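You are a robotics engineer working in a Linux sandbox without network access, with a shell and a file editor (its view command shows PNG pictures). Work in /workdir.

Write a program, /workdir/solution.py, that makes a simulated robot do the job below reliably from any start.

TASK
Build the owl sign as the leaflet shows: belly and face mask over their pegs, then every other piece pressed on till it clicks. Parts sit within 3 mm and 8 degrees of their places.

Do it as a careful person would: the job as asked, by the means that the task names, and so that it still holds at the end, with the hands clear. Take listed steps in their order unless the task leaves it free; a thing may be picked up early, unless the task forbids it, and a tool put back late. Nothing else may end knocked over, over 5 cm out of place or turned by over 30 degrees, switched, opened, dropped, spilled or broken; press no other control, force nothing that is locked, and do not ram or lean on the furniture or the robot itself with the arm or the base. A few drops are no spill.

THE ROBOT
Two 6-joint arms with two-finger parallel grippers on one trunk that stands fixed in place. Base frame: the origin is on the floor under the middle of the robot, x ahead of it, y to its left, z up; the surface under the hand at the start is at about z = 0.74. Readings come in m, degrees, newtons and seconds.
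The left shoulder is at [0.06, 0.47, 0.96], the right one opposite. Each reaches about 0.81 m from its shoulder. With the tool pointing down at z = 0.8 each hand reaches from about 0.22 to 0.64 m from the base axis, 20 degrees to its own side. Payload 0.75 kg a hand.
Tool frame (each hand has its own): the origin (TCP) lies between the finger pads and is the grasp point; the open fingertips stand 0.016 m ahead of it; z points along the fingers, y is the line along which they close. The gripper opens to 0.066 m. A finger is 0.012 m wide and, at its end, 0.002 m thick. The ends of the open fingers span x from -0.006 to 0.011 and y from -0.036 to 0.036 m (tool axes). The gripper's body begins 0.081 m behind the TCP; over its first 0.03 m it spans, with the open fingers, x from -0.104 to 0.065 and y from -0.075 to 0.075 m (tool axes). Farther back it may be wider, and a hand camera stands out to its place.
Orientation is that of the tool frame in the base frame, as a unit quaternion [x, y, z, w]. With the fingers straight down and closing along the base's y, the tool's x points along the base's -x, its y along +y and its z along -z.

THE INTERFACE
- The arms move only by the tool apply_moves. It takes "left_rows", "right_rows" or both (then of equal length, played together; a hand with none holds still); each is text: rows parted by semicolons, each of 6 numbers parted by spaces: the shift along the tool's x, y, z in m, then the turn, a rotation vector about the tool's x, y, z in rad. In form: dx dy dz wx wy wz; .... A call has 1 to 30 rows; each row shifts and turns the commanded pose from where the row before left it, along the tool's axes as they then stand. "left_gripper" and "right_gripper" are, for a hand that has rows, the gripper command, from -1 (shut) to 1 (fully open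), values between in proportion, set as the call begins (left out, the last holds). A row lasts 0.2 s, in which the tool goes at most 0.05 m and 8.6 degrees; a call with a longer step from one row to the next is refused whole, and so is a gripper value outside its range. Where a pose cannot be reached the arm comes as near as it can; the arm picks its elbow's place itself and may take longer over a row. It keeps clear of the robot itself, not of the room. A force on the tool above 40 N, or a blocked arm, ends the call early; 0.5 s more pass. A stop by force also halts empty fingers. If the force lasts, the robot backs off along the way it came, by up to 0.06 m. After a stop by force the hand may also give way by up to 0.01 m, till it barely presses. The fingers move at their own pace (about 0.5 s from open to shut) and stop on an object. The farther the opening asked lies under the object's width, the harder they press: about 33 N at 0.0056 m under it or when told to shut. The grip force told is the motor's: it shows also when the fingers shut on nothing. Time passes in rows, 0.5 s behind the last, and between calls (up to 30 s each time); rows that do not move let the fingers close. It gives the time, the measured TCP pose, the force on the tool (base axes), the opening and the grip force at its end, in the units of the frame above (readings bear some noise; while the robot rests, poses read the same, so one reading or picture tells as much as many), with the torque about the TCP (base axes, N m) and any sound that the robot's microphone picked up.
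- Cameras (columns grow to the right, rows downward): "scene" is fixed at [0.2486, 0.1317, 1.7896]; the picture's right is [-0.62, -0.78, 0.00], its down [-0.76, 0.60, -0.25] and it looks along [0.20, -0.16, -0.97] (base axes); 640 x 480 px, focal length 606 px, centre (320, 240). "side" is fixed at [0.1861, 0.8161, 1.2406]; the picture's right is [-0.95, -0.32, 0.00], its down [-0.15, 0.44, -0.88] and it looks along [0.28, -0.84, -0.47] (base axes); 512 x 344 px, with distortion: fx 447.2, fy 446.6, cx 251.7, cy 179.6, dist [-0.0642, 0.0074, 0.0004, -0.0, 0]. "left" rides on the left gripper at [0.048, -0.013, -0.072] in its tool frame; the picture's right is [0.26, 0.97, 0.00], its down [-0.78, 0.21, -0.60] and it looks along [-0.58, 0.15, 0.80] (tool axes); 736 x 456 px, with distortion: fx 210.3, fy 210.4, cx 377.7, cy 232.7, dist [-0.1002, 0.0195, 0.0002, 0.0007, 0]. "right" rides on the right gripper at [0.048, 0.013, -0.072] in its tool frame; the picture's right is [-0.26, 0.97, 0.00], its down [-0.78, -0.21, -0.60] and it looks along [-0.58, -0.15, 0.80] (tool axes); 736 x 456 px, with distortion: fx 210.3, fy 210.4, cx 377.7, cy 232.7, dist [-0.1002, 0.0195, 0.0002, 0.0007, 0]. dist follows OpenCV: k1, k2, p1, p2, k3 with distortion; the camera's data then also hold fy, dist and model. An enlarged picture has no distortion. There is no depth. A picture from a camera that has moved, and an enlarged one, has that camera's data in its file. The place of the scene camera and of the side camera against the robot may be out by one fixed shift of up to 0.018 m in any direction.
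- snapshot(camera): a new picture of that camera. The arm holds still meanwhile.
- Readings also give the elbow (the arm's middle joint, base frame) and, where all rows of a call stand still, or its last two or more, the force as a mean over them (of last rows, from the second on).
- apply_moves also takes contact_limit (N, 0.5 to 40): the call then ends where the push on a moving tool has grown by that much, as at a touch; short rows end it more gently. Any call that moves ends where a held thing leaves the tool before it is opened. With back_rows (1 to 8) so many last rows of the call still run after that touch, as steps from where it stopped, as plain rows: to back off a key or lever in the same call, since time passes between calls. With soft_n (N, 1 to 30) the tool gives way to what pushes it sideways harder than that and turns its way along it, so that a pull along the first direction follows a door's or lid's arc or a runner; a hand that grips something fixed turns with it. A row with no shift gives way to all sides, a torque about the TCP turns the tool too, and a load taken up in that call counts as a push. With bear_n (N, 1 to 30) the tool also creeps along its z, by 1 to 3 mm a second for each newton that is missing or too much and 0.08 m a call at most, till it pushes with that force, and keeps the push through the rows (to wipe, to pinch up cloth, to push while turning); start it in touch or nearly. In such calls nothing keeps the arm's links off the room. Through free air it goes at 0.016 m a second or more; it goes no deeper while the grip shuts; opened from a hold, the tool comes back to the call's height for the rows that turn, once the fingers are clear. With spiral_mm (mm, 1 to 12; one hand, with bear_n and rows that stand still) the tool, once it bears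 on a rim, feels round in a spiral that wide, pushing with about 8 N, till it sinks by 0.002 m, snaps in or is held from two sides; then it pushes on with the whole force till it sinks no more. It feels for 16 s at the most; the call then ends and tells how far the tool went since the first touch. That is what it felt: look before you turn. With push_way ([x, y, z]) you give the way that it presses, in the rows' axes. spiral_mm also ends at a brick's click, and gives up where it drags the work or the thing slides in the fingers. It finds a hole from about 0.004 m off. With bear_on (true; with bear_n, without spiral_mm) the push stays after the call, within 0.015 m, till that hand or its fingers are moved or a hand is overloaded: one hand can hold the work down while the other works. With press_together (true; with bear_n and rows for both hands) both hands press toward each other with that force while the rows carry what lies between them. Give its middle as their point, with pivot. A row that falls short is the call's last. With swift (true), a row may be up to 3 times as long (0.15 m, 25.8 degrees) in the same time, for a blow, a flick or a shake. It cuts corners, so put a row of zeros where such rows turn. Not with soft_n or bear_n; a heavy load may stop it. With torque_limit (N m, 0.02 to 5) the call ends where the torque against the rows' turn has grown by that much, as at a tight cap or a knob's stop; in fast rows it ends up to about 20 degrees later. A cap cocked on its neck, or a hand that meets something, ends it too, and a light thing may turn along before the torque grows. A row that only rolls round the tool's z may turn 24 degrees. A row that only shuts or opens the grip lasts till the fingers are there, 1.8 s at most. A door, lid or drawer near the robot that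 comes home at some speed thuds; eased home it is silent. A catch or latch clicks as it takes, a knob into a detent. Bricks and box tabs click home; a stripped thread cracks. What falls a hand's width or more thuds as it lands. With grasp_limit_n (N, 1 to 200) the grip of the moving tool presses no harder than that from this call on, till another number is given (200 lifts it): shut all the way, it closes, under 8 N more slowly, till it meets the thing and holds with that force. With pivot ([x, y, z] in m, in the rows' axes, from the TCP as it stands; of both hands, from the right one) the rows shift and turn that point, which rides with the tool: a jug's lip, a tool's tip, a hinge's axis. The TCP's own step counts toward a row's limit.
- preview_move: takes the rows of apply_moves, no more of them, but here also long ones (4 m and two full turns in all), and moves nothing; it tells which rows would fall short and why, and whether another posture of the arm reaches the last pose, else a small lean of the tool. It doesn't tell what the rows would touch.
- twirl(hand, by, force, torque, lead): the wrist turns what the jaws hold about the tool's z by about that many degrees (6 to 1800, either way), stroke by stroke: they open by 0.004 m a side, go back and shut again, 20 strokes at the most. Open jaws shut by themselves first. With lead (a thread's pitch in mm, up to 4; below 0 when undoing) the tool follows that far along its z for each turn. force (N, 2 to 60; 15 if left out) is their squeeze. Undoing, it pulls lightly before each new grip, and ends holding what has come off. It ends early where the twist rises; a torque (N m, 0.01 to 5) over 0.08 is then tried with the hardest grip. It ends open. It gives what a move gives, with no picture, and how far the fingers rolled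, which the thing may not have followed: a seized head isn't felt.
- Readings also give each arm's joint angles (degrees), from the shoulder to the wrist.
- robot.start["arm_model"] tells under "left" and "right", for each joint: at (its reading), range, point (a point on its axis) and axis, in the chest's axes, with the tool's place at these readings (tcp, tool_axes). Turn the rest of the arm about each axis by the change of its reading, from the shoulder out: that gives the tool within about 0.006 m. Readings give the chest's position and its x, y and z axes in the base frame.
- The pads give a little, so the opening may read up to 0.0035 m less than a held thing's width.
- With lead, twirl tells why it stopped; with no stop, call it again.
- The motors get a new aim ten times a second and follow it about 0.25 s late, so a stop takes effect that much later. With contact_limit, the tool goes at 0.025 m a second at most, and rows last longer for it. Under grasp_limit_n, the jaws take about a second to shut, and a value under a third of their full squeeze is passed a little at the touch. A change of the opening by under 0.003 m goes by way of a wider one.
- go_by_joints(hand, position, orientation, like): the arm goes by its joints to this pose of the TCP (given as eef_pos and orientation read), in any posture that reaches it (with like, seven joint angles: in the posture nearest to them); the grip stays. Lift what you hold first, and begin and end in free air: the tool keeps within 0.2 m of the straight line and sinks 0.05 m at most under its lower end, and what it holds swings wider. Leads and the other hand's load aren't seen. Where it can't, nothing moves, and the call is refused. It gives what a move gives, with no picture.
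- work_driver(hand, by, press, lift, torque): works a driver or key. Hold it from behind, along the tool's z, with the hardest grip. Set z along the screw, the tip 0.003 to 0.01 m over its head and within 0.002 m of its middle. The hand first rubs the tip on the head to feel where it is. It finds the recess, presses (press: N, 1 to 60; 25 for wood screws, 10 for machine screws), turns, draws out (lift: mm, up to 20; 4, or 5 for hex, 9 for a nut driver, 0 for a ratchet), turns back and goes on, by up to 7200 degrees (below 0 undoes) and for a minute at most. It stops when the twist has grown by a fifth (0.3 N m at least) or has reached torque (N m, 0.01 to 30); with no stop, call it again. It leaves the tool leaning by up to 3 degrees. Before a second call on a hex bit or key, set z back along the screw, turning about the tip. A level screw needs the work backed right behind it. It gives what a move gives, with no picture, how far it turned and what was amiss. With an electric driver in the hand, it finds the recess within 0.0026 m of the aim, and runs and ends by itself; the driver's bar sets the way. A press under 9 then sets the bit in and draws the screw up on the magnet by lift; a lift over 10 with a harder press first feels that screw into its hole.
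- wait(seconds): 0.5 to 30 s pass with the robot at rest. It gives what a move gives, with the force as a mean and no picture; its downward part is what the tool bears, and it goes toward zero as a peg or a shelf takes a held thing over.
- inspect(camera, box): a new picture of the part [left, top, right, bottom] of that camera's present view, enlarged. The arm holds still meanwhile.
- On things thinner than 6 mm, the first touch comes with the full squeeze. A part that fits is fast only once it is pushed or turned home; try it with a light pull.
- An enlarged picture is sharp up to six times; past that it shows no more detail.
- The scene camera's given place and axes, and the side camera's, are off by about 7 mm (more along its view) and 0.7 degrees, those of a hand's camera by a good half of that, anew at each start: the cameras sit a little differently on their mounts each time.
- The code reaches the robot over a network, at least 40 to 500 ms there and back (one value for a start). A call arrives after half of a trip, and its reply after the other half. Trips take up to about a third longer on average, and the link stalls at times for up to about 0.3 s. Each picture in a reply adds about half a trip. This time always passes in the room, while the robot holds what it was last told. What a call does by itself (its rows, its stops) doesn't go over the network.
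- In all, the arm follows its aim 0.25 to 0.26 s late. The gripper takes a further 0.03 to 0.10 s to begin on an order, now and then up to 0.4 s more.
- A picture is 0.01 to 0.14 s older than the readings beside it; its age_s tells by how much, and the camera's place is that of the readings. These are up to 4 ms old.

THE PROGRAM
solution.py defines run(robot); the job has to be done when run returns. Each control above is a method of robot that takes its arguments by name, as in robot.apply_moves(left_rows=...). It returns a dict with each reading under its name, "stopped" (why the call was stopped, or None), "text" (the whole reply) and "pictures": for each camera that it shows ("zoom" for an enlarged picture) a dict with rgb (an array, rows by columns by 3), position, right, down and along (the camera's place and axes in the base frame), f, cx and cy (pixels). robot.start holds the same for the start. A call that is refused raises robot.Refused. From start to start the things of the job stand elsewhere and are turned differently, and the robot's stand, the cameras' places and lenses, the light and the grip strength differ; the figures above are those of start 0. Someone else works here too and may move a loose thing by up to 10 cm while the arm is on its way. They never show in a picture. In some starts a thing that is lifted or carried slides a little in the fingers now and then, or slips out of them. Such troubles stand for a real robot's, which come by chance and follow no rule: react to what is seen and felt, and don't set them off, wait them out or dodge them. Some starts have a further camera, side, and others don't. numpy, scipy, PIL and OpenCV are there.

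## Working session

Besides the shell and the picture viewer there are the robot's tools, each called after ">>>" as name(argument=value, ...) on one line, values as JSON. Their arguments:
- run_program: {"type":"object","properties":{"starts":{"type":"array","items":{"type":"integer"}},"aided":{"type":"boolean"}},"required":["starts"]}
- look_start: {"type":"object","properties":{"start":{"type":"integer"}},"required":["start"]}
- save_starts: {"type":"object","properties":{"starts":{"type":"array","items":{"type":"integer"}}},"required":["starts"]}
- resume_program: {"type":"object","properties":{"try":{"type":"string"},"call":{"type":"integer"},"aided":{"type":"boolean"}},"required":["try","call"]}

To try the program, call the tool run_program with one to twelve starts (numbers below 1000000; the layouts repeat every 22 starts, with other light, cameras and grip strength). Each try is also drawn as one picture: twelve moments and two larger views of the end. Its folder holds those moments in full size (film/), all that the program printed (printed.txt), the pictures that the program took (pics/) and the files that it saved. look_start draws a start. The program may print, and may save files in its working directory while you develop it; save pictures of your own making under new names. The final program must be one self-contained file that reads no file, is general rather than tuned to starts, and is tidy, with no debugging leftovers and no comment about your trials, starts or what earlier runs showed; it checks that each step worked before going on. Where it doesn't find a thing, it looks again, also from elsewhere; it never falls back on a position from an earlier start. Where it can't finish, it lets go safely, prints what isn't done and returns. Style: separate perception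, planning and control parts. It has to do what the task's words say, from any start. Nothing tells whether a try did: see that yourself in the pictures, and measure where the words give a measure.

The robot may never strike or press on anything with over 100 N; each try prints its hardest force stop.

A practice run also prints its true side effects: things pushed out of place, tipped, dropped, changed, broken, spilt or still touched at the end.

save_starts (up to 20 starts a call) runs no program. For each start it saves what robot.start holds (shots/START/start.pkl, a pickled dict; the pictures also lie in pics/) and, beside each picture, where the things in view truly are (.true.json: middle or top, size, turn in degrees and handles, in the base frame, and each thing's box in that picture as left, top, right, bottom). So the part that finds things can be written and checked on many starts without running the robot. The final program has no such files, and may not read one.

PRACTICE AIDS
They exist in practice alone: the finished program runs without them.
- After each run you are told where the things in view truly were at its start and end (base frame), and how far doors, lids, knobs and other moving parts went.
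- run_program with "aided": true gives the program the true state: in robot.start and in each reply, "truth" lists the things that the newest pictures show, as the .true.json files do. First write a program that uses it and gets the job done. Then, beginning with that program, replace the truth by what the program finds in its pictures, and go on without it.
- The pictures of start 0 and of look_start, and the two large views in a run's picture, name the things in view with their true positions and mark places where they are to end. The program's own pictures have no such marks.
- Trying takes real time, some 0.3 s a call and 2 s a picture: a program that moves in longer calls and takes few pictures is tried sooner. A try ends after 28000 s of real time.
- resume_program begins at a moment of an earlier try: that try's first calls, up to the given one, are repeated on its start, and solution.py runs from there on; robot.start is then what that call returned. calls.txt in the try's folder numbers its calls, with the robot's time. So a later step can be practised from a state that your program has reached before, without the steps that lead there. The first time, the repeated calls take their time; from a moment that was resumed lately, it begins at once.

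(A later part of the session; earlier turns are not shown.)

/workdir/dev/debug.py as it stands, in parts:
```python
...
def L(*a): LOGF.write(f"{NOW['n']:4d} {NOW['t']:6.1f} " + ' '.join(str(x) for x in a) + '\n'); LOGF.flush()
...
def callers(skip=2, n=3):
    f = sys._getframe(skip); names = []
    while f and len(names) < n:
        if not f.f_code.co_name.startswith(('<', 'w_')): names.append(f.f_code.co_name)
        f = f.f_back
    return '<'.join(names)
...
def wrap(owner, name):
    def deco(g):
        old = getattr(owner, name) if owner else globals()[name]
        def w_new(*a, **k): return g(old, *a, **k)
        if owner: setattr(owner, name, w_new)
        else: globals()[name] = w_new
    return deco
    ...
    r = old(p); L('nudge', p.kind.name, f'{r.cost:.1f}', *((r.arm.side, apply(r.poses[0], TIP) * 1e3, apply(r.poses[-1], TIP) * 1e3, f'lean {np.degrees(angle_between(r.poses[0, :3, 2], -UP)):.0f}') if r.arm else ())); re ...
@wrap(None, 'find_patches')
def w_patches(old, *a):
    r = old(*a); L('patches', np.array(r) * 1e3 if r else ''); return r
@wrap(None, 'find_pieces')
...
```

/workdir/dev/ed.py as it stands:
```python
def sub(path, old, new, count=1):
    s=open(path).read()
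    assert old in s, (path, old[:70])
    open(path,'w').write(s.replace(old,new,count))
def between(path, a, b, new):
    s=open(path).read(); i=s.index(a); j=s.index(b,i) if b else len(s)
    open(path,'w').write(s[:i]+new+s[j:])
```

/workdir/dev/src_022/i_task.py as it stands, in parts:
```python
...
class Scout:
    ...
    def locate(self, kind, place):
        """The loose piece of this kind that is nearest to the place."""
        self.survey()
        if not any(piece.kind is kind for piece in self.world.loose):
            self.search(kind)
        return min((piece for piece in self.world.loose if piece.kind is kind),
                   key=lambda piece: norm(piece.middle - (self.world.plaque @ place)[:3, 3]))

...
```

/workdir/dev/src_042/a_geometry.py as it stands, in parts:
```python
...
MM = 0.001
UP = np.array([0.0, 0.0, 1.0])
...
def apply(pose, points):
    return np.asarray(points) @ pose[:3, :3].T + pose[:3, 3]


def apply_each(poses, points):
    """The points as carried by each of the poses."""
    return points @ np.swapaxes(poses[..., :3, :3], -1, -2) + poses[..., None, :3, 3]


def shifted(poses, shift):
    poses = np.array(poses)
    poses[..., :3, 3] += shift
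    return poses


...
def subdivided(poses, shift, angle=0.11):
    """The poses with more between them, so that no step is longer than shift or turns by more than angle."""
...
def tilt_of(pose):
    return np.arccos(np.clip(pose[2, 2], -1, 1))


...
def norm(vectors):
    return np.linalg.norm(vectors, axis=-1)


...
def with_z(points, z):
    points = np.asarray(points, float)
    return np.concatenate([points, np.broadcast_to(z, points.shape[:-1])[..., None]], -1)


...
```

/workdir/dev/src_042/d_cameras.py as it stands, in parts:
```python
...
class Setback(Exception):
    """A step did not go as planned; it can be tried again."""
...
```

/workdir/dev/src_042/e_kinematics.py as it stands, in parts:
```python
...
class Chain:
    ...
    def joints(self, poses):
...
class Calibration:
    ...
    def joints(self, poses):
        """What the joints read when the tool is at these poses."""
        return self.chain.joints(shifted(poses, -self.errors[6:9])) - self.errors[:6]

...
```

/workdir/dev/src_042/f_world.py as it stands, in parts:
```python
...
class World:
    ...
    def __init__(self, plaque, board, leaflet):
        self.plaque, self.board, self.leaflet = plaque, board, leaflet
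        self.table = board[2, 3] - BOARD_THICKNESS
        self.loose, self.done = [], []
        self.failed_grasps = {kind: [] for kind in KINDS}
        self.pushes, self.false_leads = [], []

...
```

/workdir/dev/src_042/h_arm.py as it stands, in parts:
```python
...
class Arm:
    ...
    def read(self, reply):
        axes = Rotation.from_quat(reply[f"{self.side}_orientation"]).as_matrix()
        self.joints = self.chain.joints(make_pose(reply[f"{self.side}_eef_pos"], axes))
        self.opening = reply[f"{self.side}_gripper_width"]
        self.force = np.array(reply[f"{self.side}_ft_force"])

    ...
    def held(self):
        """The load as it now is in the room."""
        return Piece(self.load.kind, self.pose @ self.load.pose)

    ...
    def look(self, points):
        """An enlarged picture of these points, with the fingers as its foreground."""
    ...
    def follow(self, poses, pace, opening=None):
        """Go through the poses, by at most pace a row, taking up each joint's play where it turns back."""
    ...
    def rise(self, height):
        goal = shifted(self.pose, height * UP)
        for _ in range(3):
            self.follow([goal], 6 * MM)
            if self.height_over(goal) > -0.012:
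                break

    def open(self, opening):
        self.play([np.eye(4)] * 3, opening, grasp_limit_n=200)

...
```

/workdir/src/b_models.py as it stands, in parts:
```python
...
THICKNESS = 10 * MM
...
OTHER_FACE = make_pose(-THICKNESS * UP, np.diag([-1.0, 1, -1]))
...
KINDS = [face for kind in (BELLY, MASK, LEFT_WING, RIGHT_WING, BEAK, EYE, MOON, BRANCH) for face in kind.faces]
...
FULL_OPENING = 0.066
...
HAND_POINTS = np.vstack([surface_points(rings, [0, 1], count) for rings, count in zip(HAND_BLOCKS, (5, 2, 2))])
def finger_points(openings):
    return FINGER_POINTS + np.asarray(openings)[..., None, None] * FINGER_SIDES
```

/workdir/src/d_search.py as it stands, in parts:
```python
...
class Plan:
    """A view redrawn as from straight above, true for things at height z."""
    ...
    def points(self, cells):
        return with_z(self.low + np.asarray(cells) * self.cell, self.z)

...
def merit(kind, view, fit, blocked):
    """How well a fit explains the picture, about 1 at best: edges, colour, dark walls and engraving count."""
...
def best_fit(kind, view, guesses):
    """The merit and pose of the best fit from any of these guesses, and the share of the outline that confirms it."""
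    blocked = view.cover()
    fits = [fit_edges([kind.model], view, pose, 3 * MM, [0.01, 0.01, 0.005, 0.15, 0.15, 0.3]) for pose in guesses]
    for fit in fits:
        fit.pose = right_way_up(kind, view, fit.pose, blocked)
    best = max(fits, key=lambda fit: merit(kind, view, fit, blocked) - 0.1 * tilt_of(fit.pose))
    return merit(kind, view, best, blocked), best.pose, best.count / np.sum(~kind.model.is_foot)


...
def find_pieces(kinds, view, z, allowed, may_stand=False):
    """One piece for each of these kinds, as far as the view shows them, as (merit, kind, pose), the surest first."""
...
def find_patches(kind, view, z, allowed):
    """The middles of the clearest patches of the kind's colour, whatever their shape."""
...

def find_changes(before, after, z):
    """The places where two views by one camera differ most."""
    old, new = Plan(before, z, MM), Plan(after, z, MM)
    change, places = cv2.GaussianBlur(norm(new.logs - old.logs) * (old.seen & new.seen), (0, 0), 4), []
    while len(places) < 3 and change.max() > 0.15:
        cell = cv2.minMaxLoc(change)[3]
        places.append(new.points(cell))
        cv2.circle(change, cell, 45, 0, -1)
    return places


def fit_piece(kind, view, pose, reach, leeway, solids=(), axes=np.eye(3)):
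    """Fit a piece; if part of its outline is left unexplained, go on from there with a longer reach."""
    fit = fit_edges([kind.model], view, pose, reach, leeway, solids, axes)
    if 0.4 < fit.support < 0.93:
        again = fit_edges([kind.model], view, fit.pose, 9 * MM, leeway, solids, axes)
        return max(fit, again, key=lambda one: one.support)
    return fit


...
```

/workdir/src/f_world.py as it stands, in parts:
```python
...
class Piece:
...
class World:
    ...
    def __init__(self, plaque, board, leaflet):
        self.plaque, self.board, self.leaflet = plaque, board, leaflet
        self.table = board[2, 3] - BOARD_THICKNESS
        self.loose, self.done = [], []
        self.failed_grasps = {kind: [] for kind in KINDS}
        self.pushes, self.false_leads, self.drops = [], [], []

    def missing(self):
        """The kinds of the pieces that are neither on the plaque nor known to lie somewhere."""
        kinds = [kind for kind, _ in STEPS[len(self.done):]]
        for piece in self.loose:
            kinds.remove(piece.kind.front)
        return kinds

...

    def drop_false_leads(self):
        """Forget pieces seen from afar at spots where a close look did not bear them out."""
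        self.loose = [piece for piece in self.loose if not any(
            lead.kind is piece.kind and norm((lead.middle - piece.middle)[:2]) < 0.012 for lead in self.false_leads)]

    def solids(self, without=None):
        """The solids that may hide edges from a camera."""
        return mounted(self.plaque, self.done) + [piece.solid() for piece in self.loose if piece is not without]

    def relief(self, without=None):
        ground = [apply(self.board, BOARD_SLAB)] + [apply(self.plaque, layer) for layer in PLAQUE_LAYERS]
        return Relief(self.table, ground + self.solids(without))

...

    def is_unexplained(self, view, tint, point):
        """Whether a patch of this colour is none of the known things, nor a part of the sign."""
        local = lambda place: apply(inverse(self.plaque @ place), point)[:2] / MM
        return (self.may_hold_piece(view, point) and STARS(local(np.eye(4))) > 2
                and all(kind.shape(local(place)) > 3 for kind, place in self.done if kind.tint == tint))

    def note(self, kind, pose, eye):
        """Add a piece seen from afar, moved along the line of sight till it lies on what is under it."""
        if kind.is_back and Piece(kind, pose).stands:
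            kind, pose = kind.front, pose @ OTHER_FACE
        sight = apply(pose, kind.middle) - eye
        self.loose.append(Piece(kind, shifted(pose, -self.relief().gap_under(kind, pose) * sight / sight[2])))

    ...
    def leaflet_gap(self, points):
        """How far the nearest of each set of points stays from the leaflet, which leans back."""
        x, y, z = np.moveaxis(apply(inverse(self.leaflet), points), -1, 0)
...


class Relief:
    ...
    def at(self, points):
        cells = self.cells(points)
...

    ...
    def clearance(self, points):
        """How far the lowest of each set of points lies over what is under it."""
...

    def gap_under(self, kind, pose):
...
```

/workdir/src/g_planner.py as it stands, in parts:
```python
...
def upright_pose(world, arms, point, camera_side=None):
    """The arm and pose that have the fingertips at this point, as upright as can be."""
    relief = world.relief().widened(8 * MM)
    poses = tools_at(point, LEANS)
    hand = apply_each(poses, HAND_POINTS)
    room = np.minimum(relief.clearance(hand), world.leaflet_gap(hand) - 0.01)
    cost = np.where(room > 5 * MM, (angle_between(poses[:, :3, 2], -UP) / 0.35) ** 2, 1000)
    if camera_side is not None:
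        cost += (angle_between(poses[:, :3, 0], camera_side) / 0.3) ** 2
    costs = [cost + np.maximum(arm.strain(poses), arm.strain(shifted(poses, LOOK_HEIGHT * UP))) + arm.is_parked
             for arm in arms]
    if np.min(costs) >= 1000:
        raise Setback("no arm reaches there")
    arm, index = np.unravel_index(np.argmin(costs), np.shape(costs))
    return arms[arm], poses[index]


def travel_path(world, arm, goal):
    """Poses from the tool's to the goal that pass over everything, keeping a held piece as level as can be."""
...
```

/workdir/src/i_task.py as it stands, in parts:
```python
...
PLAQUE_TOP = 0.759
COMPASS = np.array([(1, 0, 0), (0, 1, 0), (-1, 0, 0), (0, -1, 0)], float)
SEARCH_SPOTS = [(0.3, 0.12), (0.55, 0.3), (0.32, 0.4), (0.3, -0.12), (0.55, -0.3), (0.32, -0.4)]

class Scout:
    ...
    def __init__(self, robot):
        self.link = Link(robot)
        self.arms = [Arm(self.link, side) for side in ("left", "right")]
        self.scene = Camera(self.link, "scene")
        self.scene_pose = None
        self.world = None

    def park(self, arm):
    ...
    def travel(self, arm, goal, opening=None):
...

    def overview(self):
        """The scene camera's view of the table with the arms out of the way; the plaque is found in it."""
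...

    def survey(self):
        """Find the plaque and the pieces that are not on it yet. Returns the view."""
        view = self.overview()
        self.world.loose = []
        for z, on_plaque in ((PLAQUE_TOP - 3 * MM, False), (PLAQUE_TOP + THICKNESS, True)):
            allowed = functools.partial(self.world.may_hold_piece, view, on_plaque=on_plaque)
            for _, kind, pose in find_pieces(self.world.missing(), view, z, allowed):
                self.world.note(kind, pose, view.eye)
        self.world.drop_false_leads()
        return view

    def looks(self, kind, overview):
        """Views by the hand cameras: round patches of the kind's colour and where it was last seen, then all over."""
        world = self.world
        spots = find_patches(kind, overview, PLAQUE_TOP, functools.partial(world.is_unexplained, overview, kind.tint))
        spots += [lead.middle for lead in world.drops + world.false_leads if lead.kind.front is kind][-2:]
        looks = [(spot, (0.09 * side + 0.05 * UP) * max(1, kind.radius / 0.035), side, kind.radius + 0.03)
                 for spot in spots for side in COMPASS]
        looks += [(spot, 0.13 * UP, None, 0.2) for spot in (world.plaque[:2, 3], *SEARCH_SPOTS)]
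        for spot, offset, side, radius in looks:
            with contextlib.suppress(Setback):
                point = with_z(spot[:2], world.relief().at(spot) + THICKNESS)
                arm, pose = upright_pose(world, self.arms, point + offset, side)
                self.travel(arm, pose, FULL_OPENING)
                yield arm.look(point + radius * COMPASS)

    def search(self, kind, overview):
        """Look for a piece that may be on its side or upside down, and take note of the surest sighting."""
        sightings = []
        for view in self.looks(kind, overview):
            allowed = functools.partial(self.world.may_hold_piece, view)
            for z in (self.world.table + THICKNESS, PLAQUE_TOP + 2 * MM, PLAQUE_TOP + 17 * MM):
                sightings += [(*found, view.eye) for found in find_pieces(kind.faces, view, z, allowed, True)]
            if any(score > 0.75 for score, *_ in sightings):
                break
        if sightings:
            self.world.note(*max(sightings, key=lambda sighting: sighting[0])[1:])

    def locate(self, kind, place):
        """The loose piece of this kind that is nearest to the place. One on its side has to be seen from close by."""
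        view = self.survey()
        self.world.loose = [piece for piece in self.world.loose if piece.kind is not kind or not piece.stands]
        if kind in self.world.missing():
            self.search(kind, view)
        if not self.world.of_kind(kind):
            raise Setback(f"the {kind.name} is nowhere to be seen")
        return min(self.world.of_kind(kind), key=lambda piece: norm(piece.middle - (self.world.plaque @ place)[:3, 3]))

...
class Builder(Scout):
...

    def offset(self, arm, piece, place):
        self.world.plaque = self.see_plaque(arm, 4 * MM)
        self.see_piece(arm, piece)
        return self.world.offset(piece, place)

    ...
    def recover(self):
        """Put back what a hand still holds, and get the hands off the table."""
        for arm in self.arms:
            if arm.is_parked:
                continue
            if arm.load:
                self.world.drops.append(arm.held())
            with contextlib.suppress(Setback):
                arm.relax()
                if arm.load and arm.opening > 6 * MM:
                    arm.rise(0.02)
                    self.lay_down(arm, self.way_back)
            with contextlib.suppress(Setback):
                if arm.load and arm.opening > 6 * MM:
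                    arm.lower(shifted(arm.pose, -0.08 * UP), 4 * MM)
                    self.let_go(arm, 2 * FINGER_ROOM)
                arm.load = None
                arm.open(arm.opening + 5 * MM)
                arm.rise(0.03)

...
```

```bash
cd /workdir; cat > /tmp/e8.py <<'EOF'
exec(open('dev/ed.py').read())
sub('src/g_planner.py','''    hand = apply_each(poses, HAND_POINTS)
    room = np.minimum(relief.clearance(hand), world.leaflet_gap(hand) - 0.01)
''','''    hand, fingers = apply_each(poses, HAND_POINTS), apply_each(poses, finger_points(FULL_OPENING))
    room = np.min([relief.clearance(hand), world.leaflet_gap(hand) - 0.01, world.leaflet_gap(fingers)], 0)
''')
sub('src/d_search.py',"merit(kind, view, fit, blocked) - 0.1 * tilt_of(fit.pose))","merit(kind, view, fit, blocked) - 0.1 * min(tilt_of(fit.pose), 0.7))")
between('src/d_search.py','''def find_changes(''','''def fit_piece(''','''def find_changes(before, after, z, allowed):
    """The places where two views by one camera differ most."""
    old, new = Plan(before, z, MM), Plan(after, z, MM)
    change = cv2.GaussianBlur(norm(new.logs - old.logs) * (old.seen & new.seen), (0, 0), 4) * allowed(new.grid)
    places = []
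    while len(places) < 3 and change.max() > 0.3:
        cell = cv2.minMaxLoc(change)[3]
        places.append(new.points(cell))
        cv2.circle(change, cell, 45, 0, -1)
    return places


''')
between('src/f_world.py','''    def is_unexplained(''','''    def note(''','')
sub('src/f_world.py',"self.pushes, self.false_leads, self.drops = [], [], []","self.pushes, self.false_leads = [], []")
between('src/f_world.py','''    def drop_false_leads(''','''    def solids(''','''    def is_false_lead(self, piece):
        """Whether a piece was seen like this before, and a close look did not bear it out."""
        return not piece.stands and any(lead.kind is piece.kind and norm((lead.middle - piece.middle)[:2]) < 0.012
                                        for lead in self.false_leads)

''')
between('src/f_world.py','''    def note(self''','''    def offset(''','''    def sighted(self, kind, pose, eye):
        """A piece seen from afar, moved along the line of sight till it lies on what is under it."""
        if kind.is_back and Piece(kind, pose).stands:
            kind, pose = kind.front, pose @ OTHER_FACE
        sight = apply(pose, kind.middle) - eye
        return Piece(kind, shifted(pose, -self.relief().gap_under(kind, pose) * sight / sight[2]))

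''')
sub('src/i_task.py','''            if arm.load:
                self.world.drops.append(arm.held())
''','')
sub('src/i_task.py','''        self.scene_pose = None
        self.world = None
''','''        self.scene_pose, self.world = None, None
        self.last_seen_in = {}
''')
between('src/i_task.py','''    def survey(self):''','''    def locate(''','''    def survey(self):
        """Find the plaque and the pieces that are not on it yet. Returns the view."""
        view, world = self.overview(), self.world
        world.loose = []
        for z, on_plaque in ((PLAQUE_TOP - 3 * MM, False), (PLAQUE_TOP + THICKNESS, True)):
            allowed = functools.partial(world.may_hold_piece, view, on_plaque=on_plaque)
            for _, kind, pose in find_pieces(world.missing(), view, z, allowed):
                world.loose.append(world.sighted(kind, pose, view.eye))
        world.loose = [piece for piece in world.loose if not (piece.stands or world.is_false_lead(piece))]
        self.last_seen_in.update({kind: view for kind in KINDS if kind not in world.missing()})
        return view

    def likely_spots(self, kind, overview):
        """Where the table has changed since a piece was last seen, where it seemed to be, and patches of its colour."""
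        allowed, spots = functools.partial(self.world.may_hold_piece, overview), []
        if kind in self.last_seen_in:
            spots += find_changes(self.last_seen_in[kind], overview, PLAQUE_TOP, allowed)
        spots += [lead.middle for lead in self.world.false_leads if lead.kind.front is kind][-1:]
        spots += find_patches(kind, overview, PLAQUE_TOP, functools.partial(allowed, on_plaque=False))
        return [spot[:2] for rank, spot in enumerate(spots) if all(norm(spot - other) > 0.02 for other in spots[:rank])]

    def looks(self, kind, overview):
        """Views by the hand cameras: of the likely spots from all sides, and then of the whole table."""
        world = self.world
        looks = [(spot, (0.09 * side + 0.05 * UP) * max(1, kind.radius / 0.035), side, kind.radius + 0.03)
                 for spot in self.likely_spots(kind, overview) for side in COMPASS]
        looks += [(spot, 0.13 * UP, None, 0.2) for spot in (world.plaque[:2, 3], *SEARCH_SPOTS)]
        for spot, offset, side, radius in looks:
            with contextlib.suppress(Setback):
                point = with_z(spot, world.relief().at(spot) + THICKNESS)
                arm, pose = upright_pose(world, self.arms, point + offset, side)
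                self.travel(arm, pose, FULL_OPENING)
                yield arm.look(point + radius * COMPASS)

    def search(self, kind, overview):
        """Look for a piece that may be on its side or upside down, and take note of the surest sighting."""
        world, best, sighted = self.world, 0.0, []
        for view in self.looks(kind, overview):
            allowed = functools.partial(world.may_hold_piece, view)
            for z in (world.table + THICKNESS, PLAQUE_TOP + 2 * MM, PLAQUE_TOP + 17 * MM):
                for score, face, pose in find_pieces(kind.faces, view, z, allowed, True):
                    piece = world.sighted(face, pose, view.eye)
                    score -= 0.2 * world.is_false_lead(piece)
                    if score > best:
                        best, sighted = score, [piece]
            if best > 0.75:
                break
        world.loose += sighted

''')
sub('src/i_task.py','''        """The loose piece of this kind that is nearest to the place. One on its side has to be seen from close by."""
        view = self.survey()
        self.world.loose = [piece for piece in self.world.loose if piece.kind is not kind or not piece.stands]
''','''        """The loose piece of this kind that is nearest to the place."""
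        view = self.survey()
''')
sub('src/i_task.py',"SEARCH_SPOTS = [(0.3, 0.12), (0.55, 0.3), (0.32, 0.4), (0.3, -0.12), (0.55, -0.3), (0.32, -0.4)]","SEARCH_SPOTS = np.array([(0.3, 0.12), (0.55, 0.3), (0.32, 0.4), (0.3, -0.12), (0.55, -0.3), (0.32, -0.4)])")
sub('dev/debug.py','''@wrap(None, 'find_patches')
def w_patches(old, *a):
    r = old(*a); L('patches', np.array(r) * 1e3 if r else ''); return r''','''@wrap(Scout, 'likely_spots')
def w_patches(old, *a):
    r = old(*a); L('patches', *(np.array(r) * 1e3)); return r''')
EOF
python3 /tmp/e8.py; awk 'length>120' src/*.py; grep -n "def with_z" -A4 src/a_geometry.py; sed -i 's/^print(.patches.*$//' dev/t38.py
cat > dev/exp18.py <<'EOF'
# drop pieces on purpose on the way to the plaque, then let the program recover them
DROPS = {}
@wrap(Scout, 'travel')
def w_travel(old, b, arm, goal, opening=None):
    n = len(b.world.done)
    if arm.load and 'hover' in callers(n=2) and DROPS.get(n, 0) < (0, 0, 1, 1, 2, 1, 2, 2, 1)[n] and norm((goal - arm.pose)[:2, 3]) > 0.04:
        DROPS[n] = DROPS.get(n, 0) + 1
        rng = np.random.default_rng(int(abs(arm.joints[0]) * 1e6))
        path = subdivided([arm.pose, *travel_path(b.world, arm, goal)], 0.02)
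        near = np.flatnonzero(norm((path - goal)[:, :2, 3]) < 0.16)
        cut = int(np.clip(rng.choice(near), 1, len(path) - 3))
        arm.follow(path[1:cut + 1], 0.02); L('=== DROP', arm.held().middle * 1e3)
        arm.follow(path[cut + 1:cut + 3], 0.02, min(arm.opening + 0.008, FULL_OPENING)); arm.rise(0.02); arm.open(0.0)
        raise Setback('dropped on purpose')
    return old(b, arm, goal, opening)
ATTEMPTS = 7
EOF
dev/build.sh dev/debug.py dev/exp17.py; python3 dev/t38.py 043_start1116 beak 308 320
```

```text
120:def with_z(points, z):
121-    points = np.asarray(points, float)
122-    return np.concatenate([points, np.broadcast_to(z, points.shape[:-1])[..., None]], -1)
123-
124-
2372 solution.py
[('owl beak', [0.464, -0.255, 0.756], -2.0, 90)]
311 4s
315 3s 0.82B [ 455. -248.  756.] t90; 0.81B [ 455. -248.  757.] t90; 0.61B [ 455. -249.  757.] t8;
317 3s
319 3s 0.62 [ 455. -247.  747.] t1; 0.61 [ 455. -245.  745.] t3; 0.50 [ 455. -251.  751.] t2;
```

```bash
cd /workdir && cat dev/build.sh && wc -l src/*.py && cat dev/exp17.py && cat dev/exp18.py
```

```text
#!/bin/bash
# build.sh [extra files...] : solution.py = src + extras
cd /workdir; cat src/*.py "$@" > solution.py; python3 -c "import ast;ast.parse(open('solution.py').read())" && wc -l solution.py
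   208 src/a_geometry.py
   180 src/b_models.py
   205 src/c_vision.py
    69 src/d_cameras.py
   325 src/d_search.py
   104 src/e_kinematics.py
   123 src/f_world.py
   389 src/g_planner.py
   158 src/h_arm.py
   452 src/i_task.py
  2213 total
# flip pieces on purpose, then let the program recover them
def w_build(self):
    self.persist(self.overview)
    for arm in self.arms: self.persist(self.calibrate, arm)
    def flip(kind, place):
        piece = self.locate(kind, place)
        old, face = GRASPS[kind], globals()['shows_face']
        steep = copy.copy(old); keep = np.abs(np.arcsin(-old.poses[:, 2, 0])) > 0.6
        steep.poses, steep.widths, steep.costs = old.poses[keep], old.widths[keep], old.costs[keep]
        GRASPS[kind] = steep; kind.is_back = True; globals()['shows_face'] = lambda *a: True
        try:
            piece, pick = self.prepare(piece, place); self.take(piece, pick); arm = pick.arm
            onward, rest = self.placing(arm, place)[0].best_rest(arm, inverse(arm.load.pose)); L('rest', onward)
            if rest is None: raise Setback('no rest')
            self.lay_down(arm, rest)
        except Setback as e: L('=== SETBACK', e); raise
        finally: GRASPS[kind] = old; kind.is_back = False; globals()['shows_face'] = face
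    for number, step in enumerate(STEPS):
        self.failed_placings = 0
        if step[0].clicks and number not in (2, 6, 8):
            L('=== FLIP', step[0].name)
            try: flip(*step)
            except Setback: self.recover()
        if not self.persist(self.mount, *step): return STEPS[number:]
        self.world.done.append(step); self.persist(self.secure)
    return []
Builder.build = w_build; ATTEMPTS = 3
# drop pieces on purpose on the way to the plaque, then let the program recover them
DROPS = {}
@wrap(Scout, 'travel')
def w_travel(old, b, arm, goal, opening=None):
    n = len(b.world.done)
    if arm.load and 'hover' in callers(n=2) and DROPS.get(n, 0) < (0, 0, 1, 1, 2, 1, 2, 2, 1)[n] and norm((goal - arm.pose)[:2, 3]) > 0.04:
        DROPS[n] = DROPS.get(n, 0) + 1
        rng = np.random.default_rng(int(abs(arm.joints[0]) * 1e6))
        path = subdivided([arm.pose, *travel_path(b.world, arm, goal)], 0.02)
        near = np.flatnonzero(norm((path - goal)[:, :2, 3]) < 0.16)
        cut = int(np.clip(rng.choice(near), 1, len(path) - 3))
        arm.follow(path[1:cut + 1], 0.02); L('=== DROP', arm.held().middle * 1e3)
        arm.follow(path[cut + 1:cut + 3], 0.02, min(arm.opening + 0.008, FULL_OPENING)); arm.rise(0.02); arm.open(0.0)
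        raise Setback('dropped on purpose')
    return old(b, arm, goal, opening)
ATTEMPTS = 7
```

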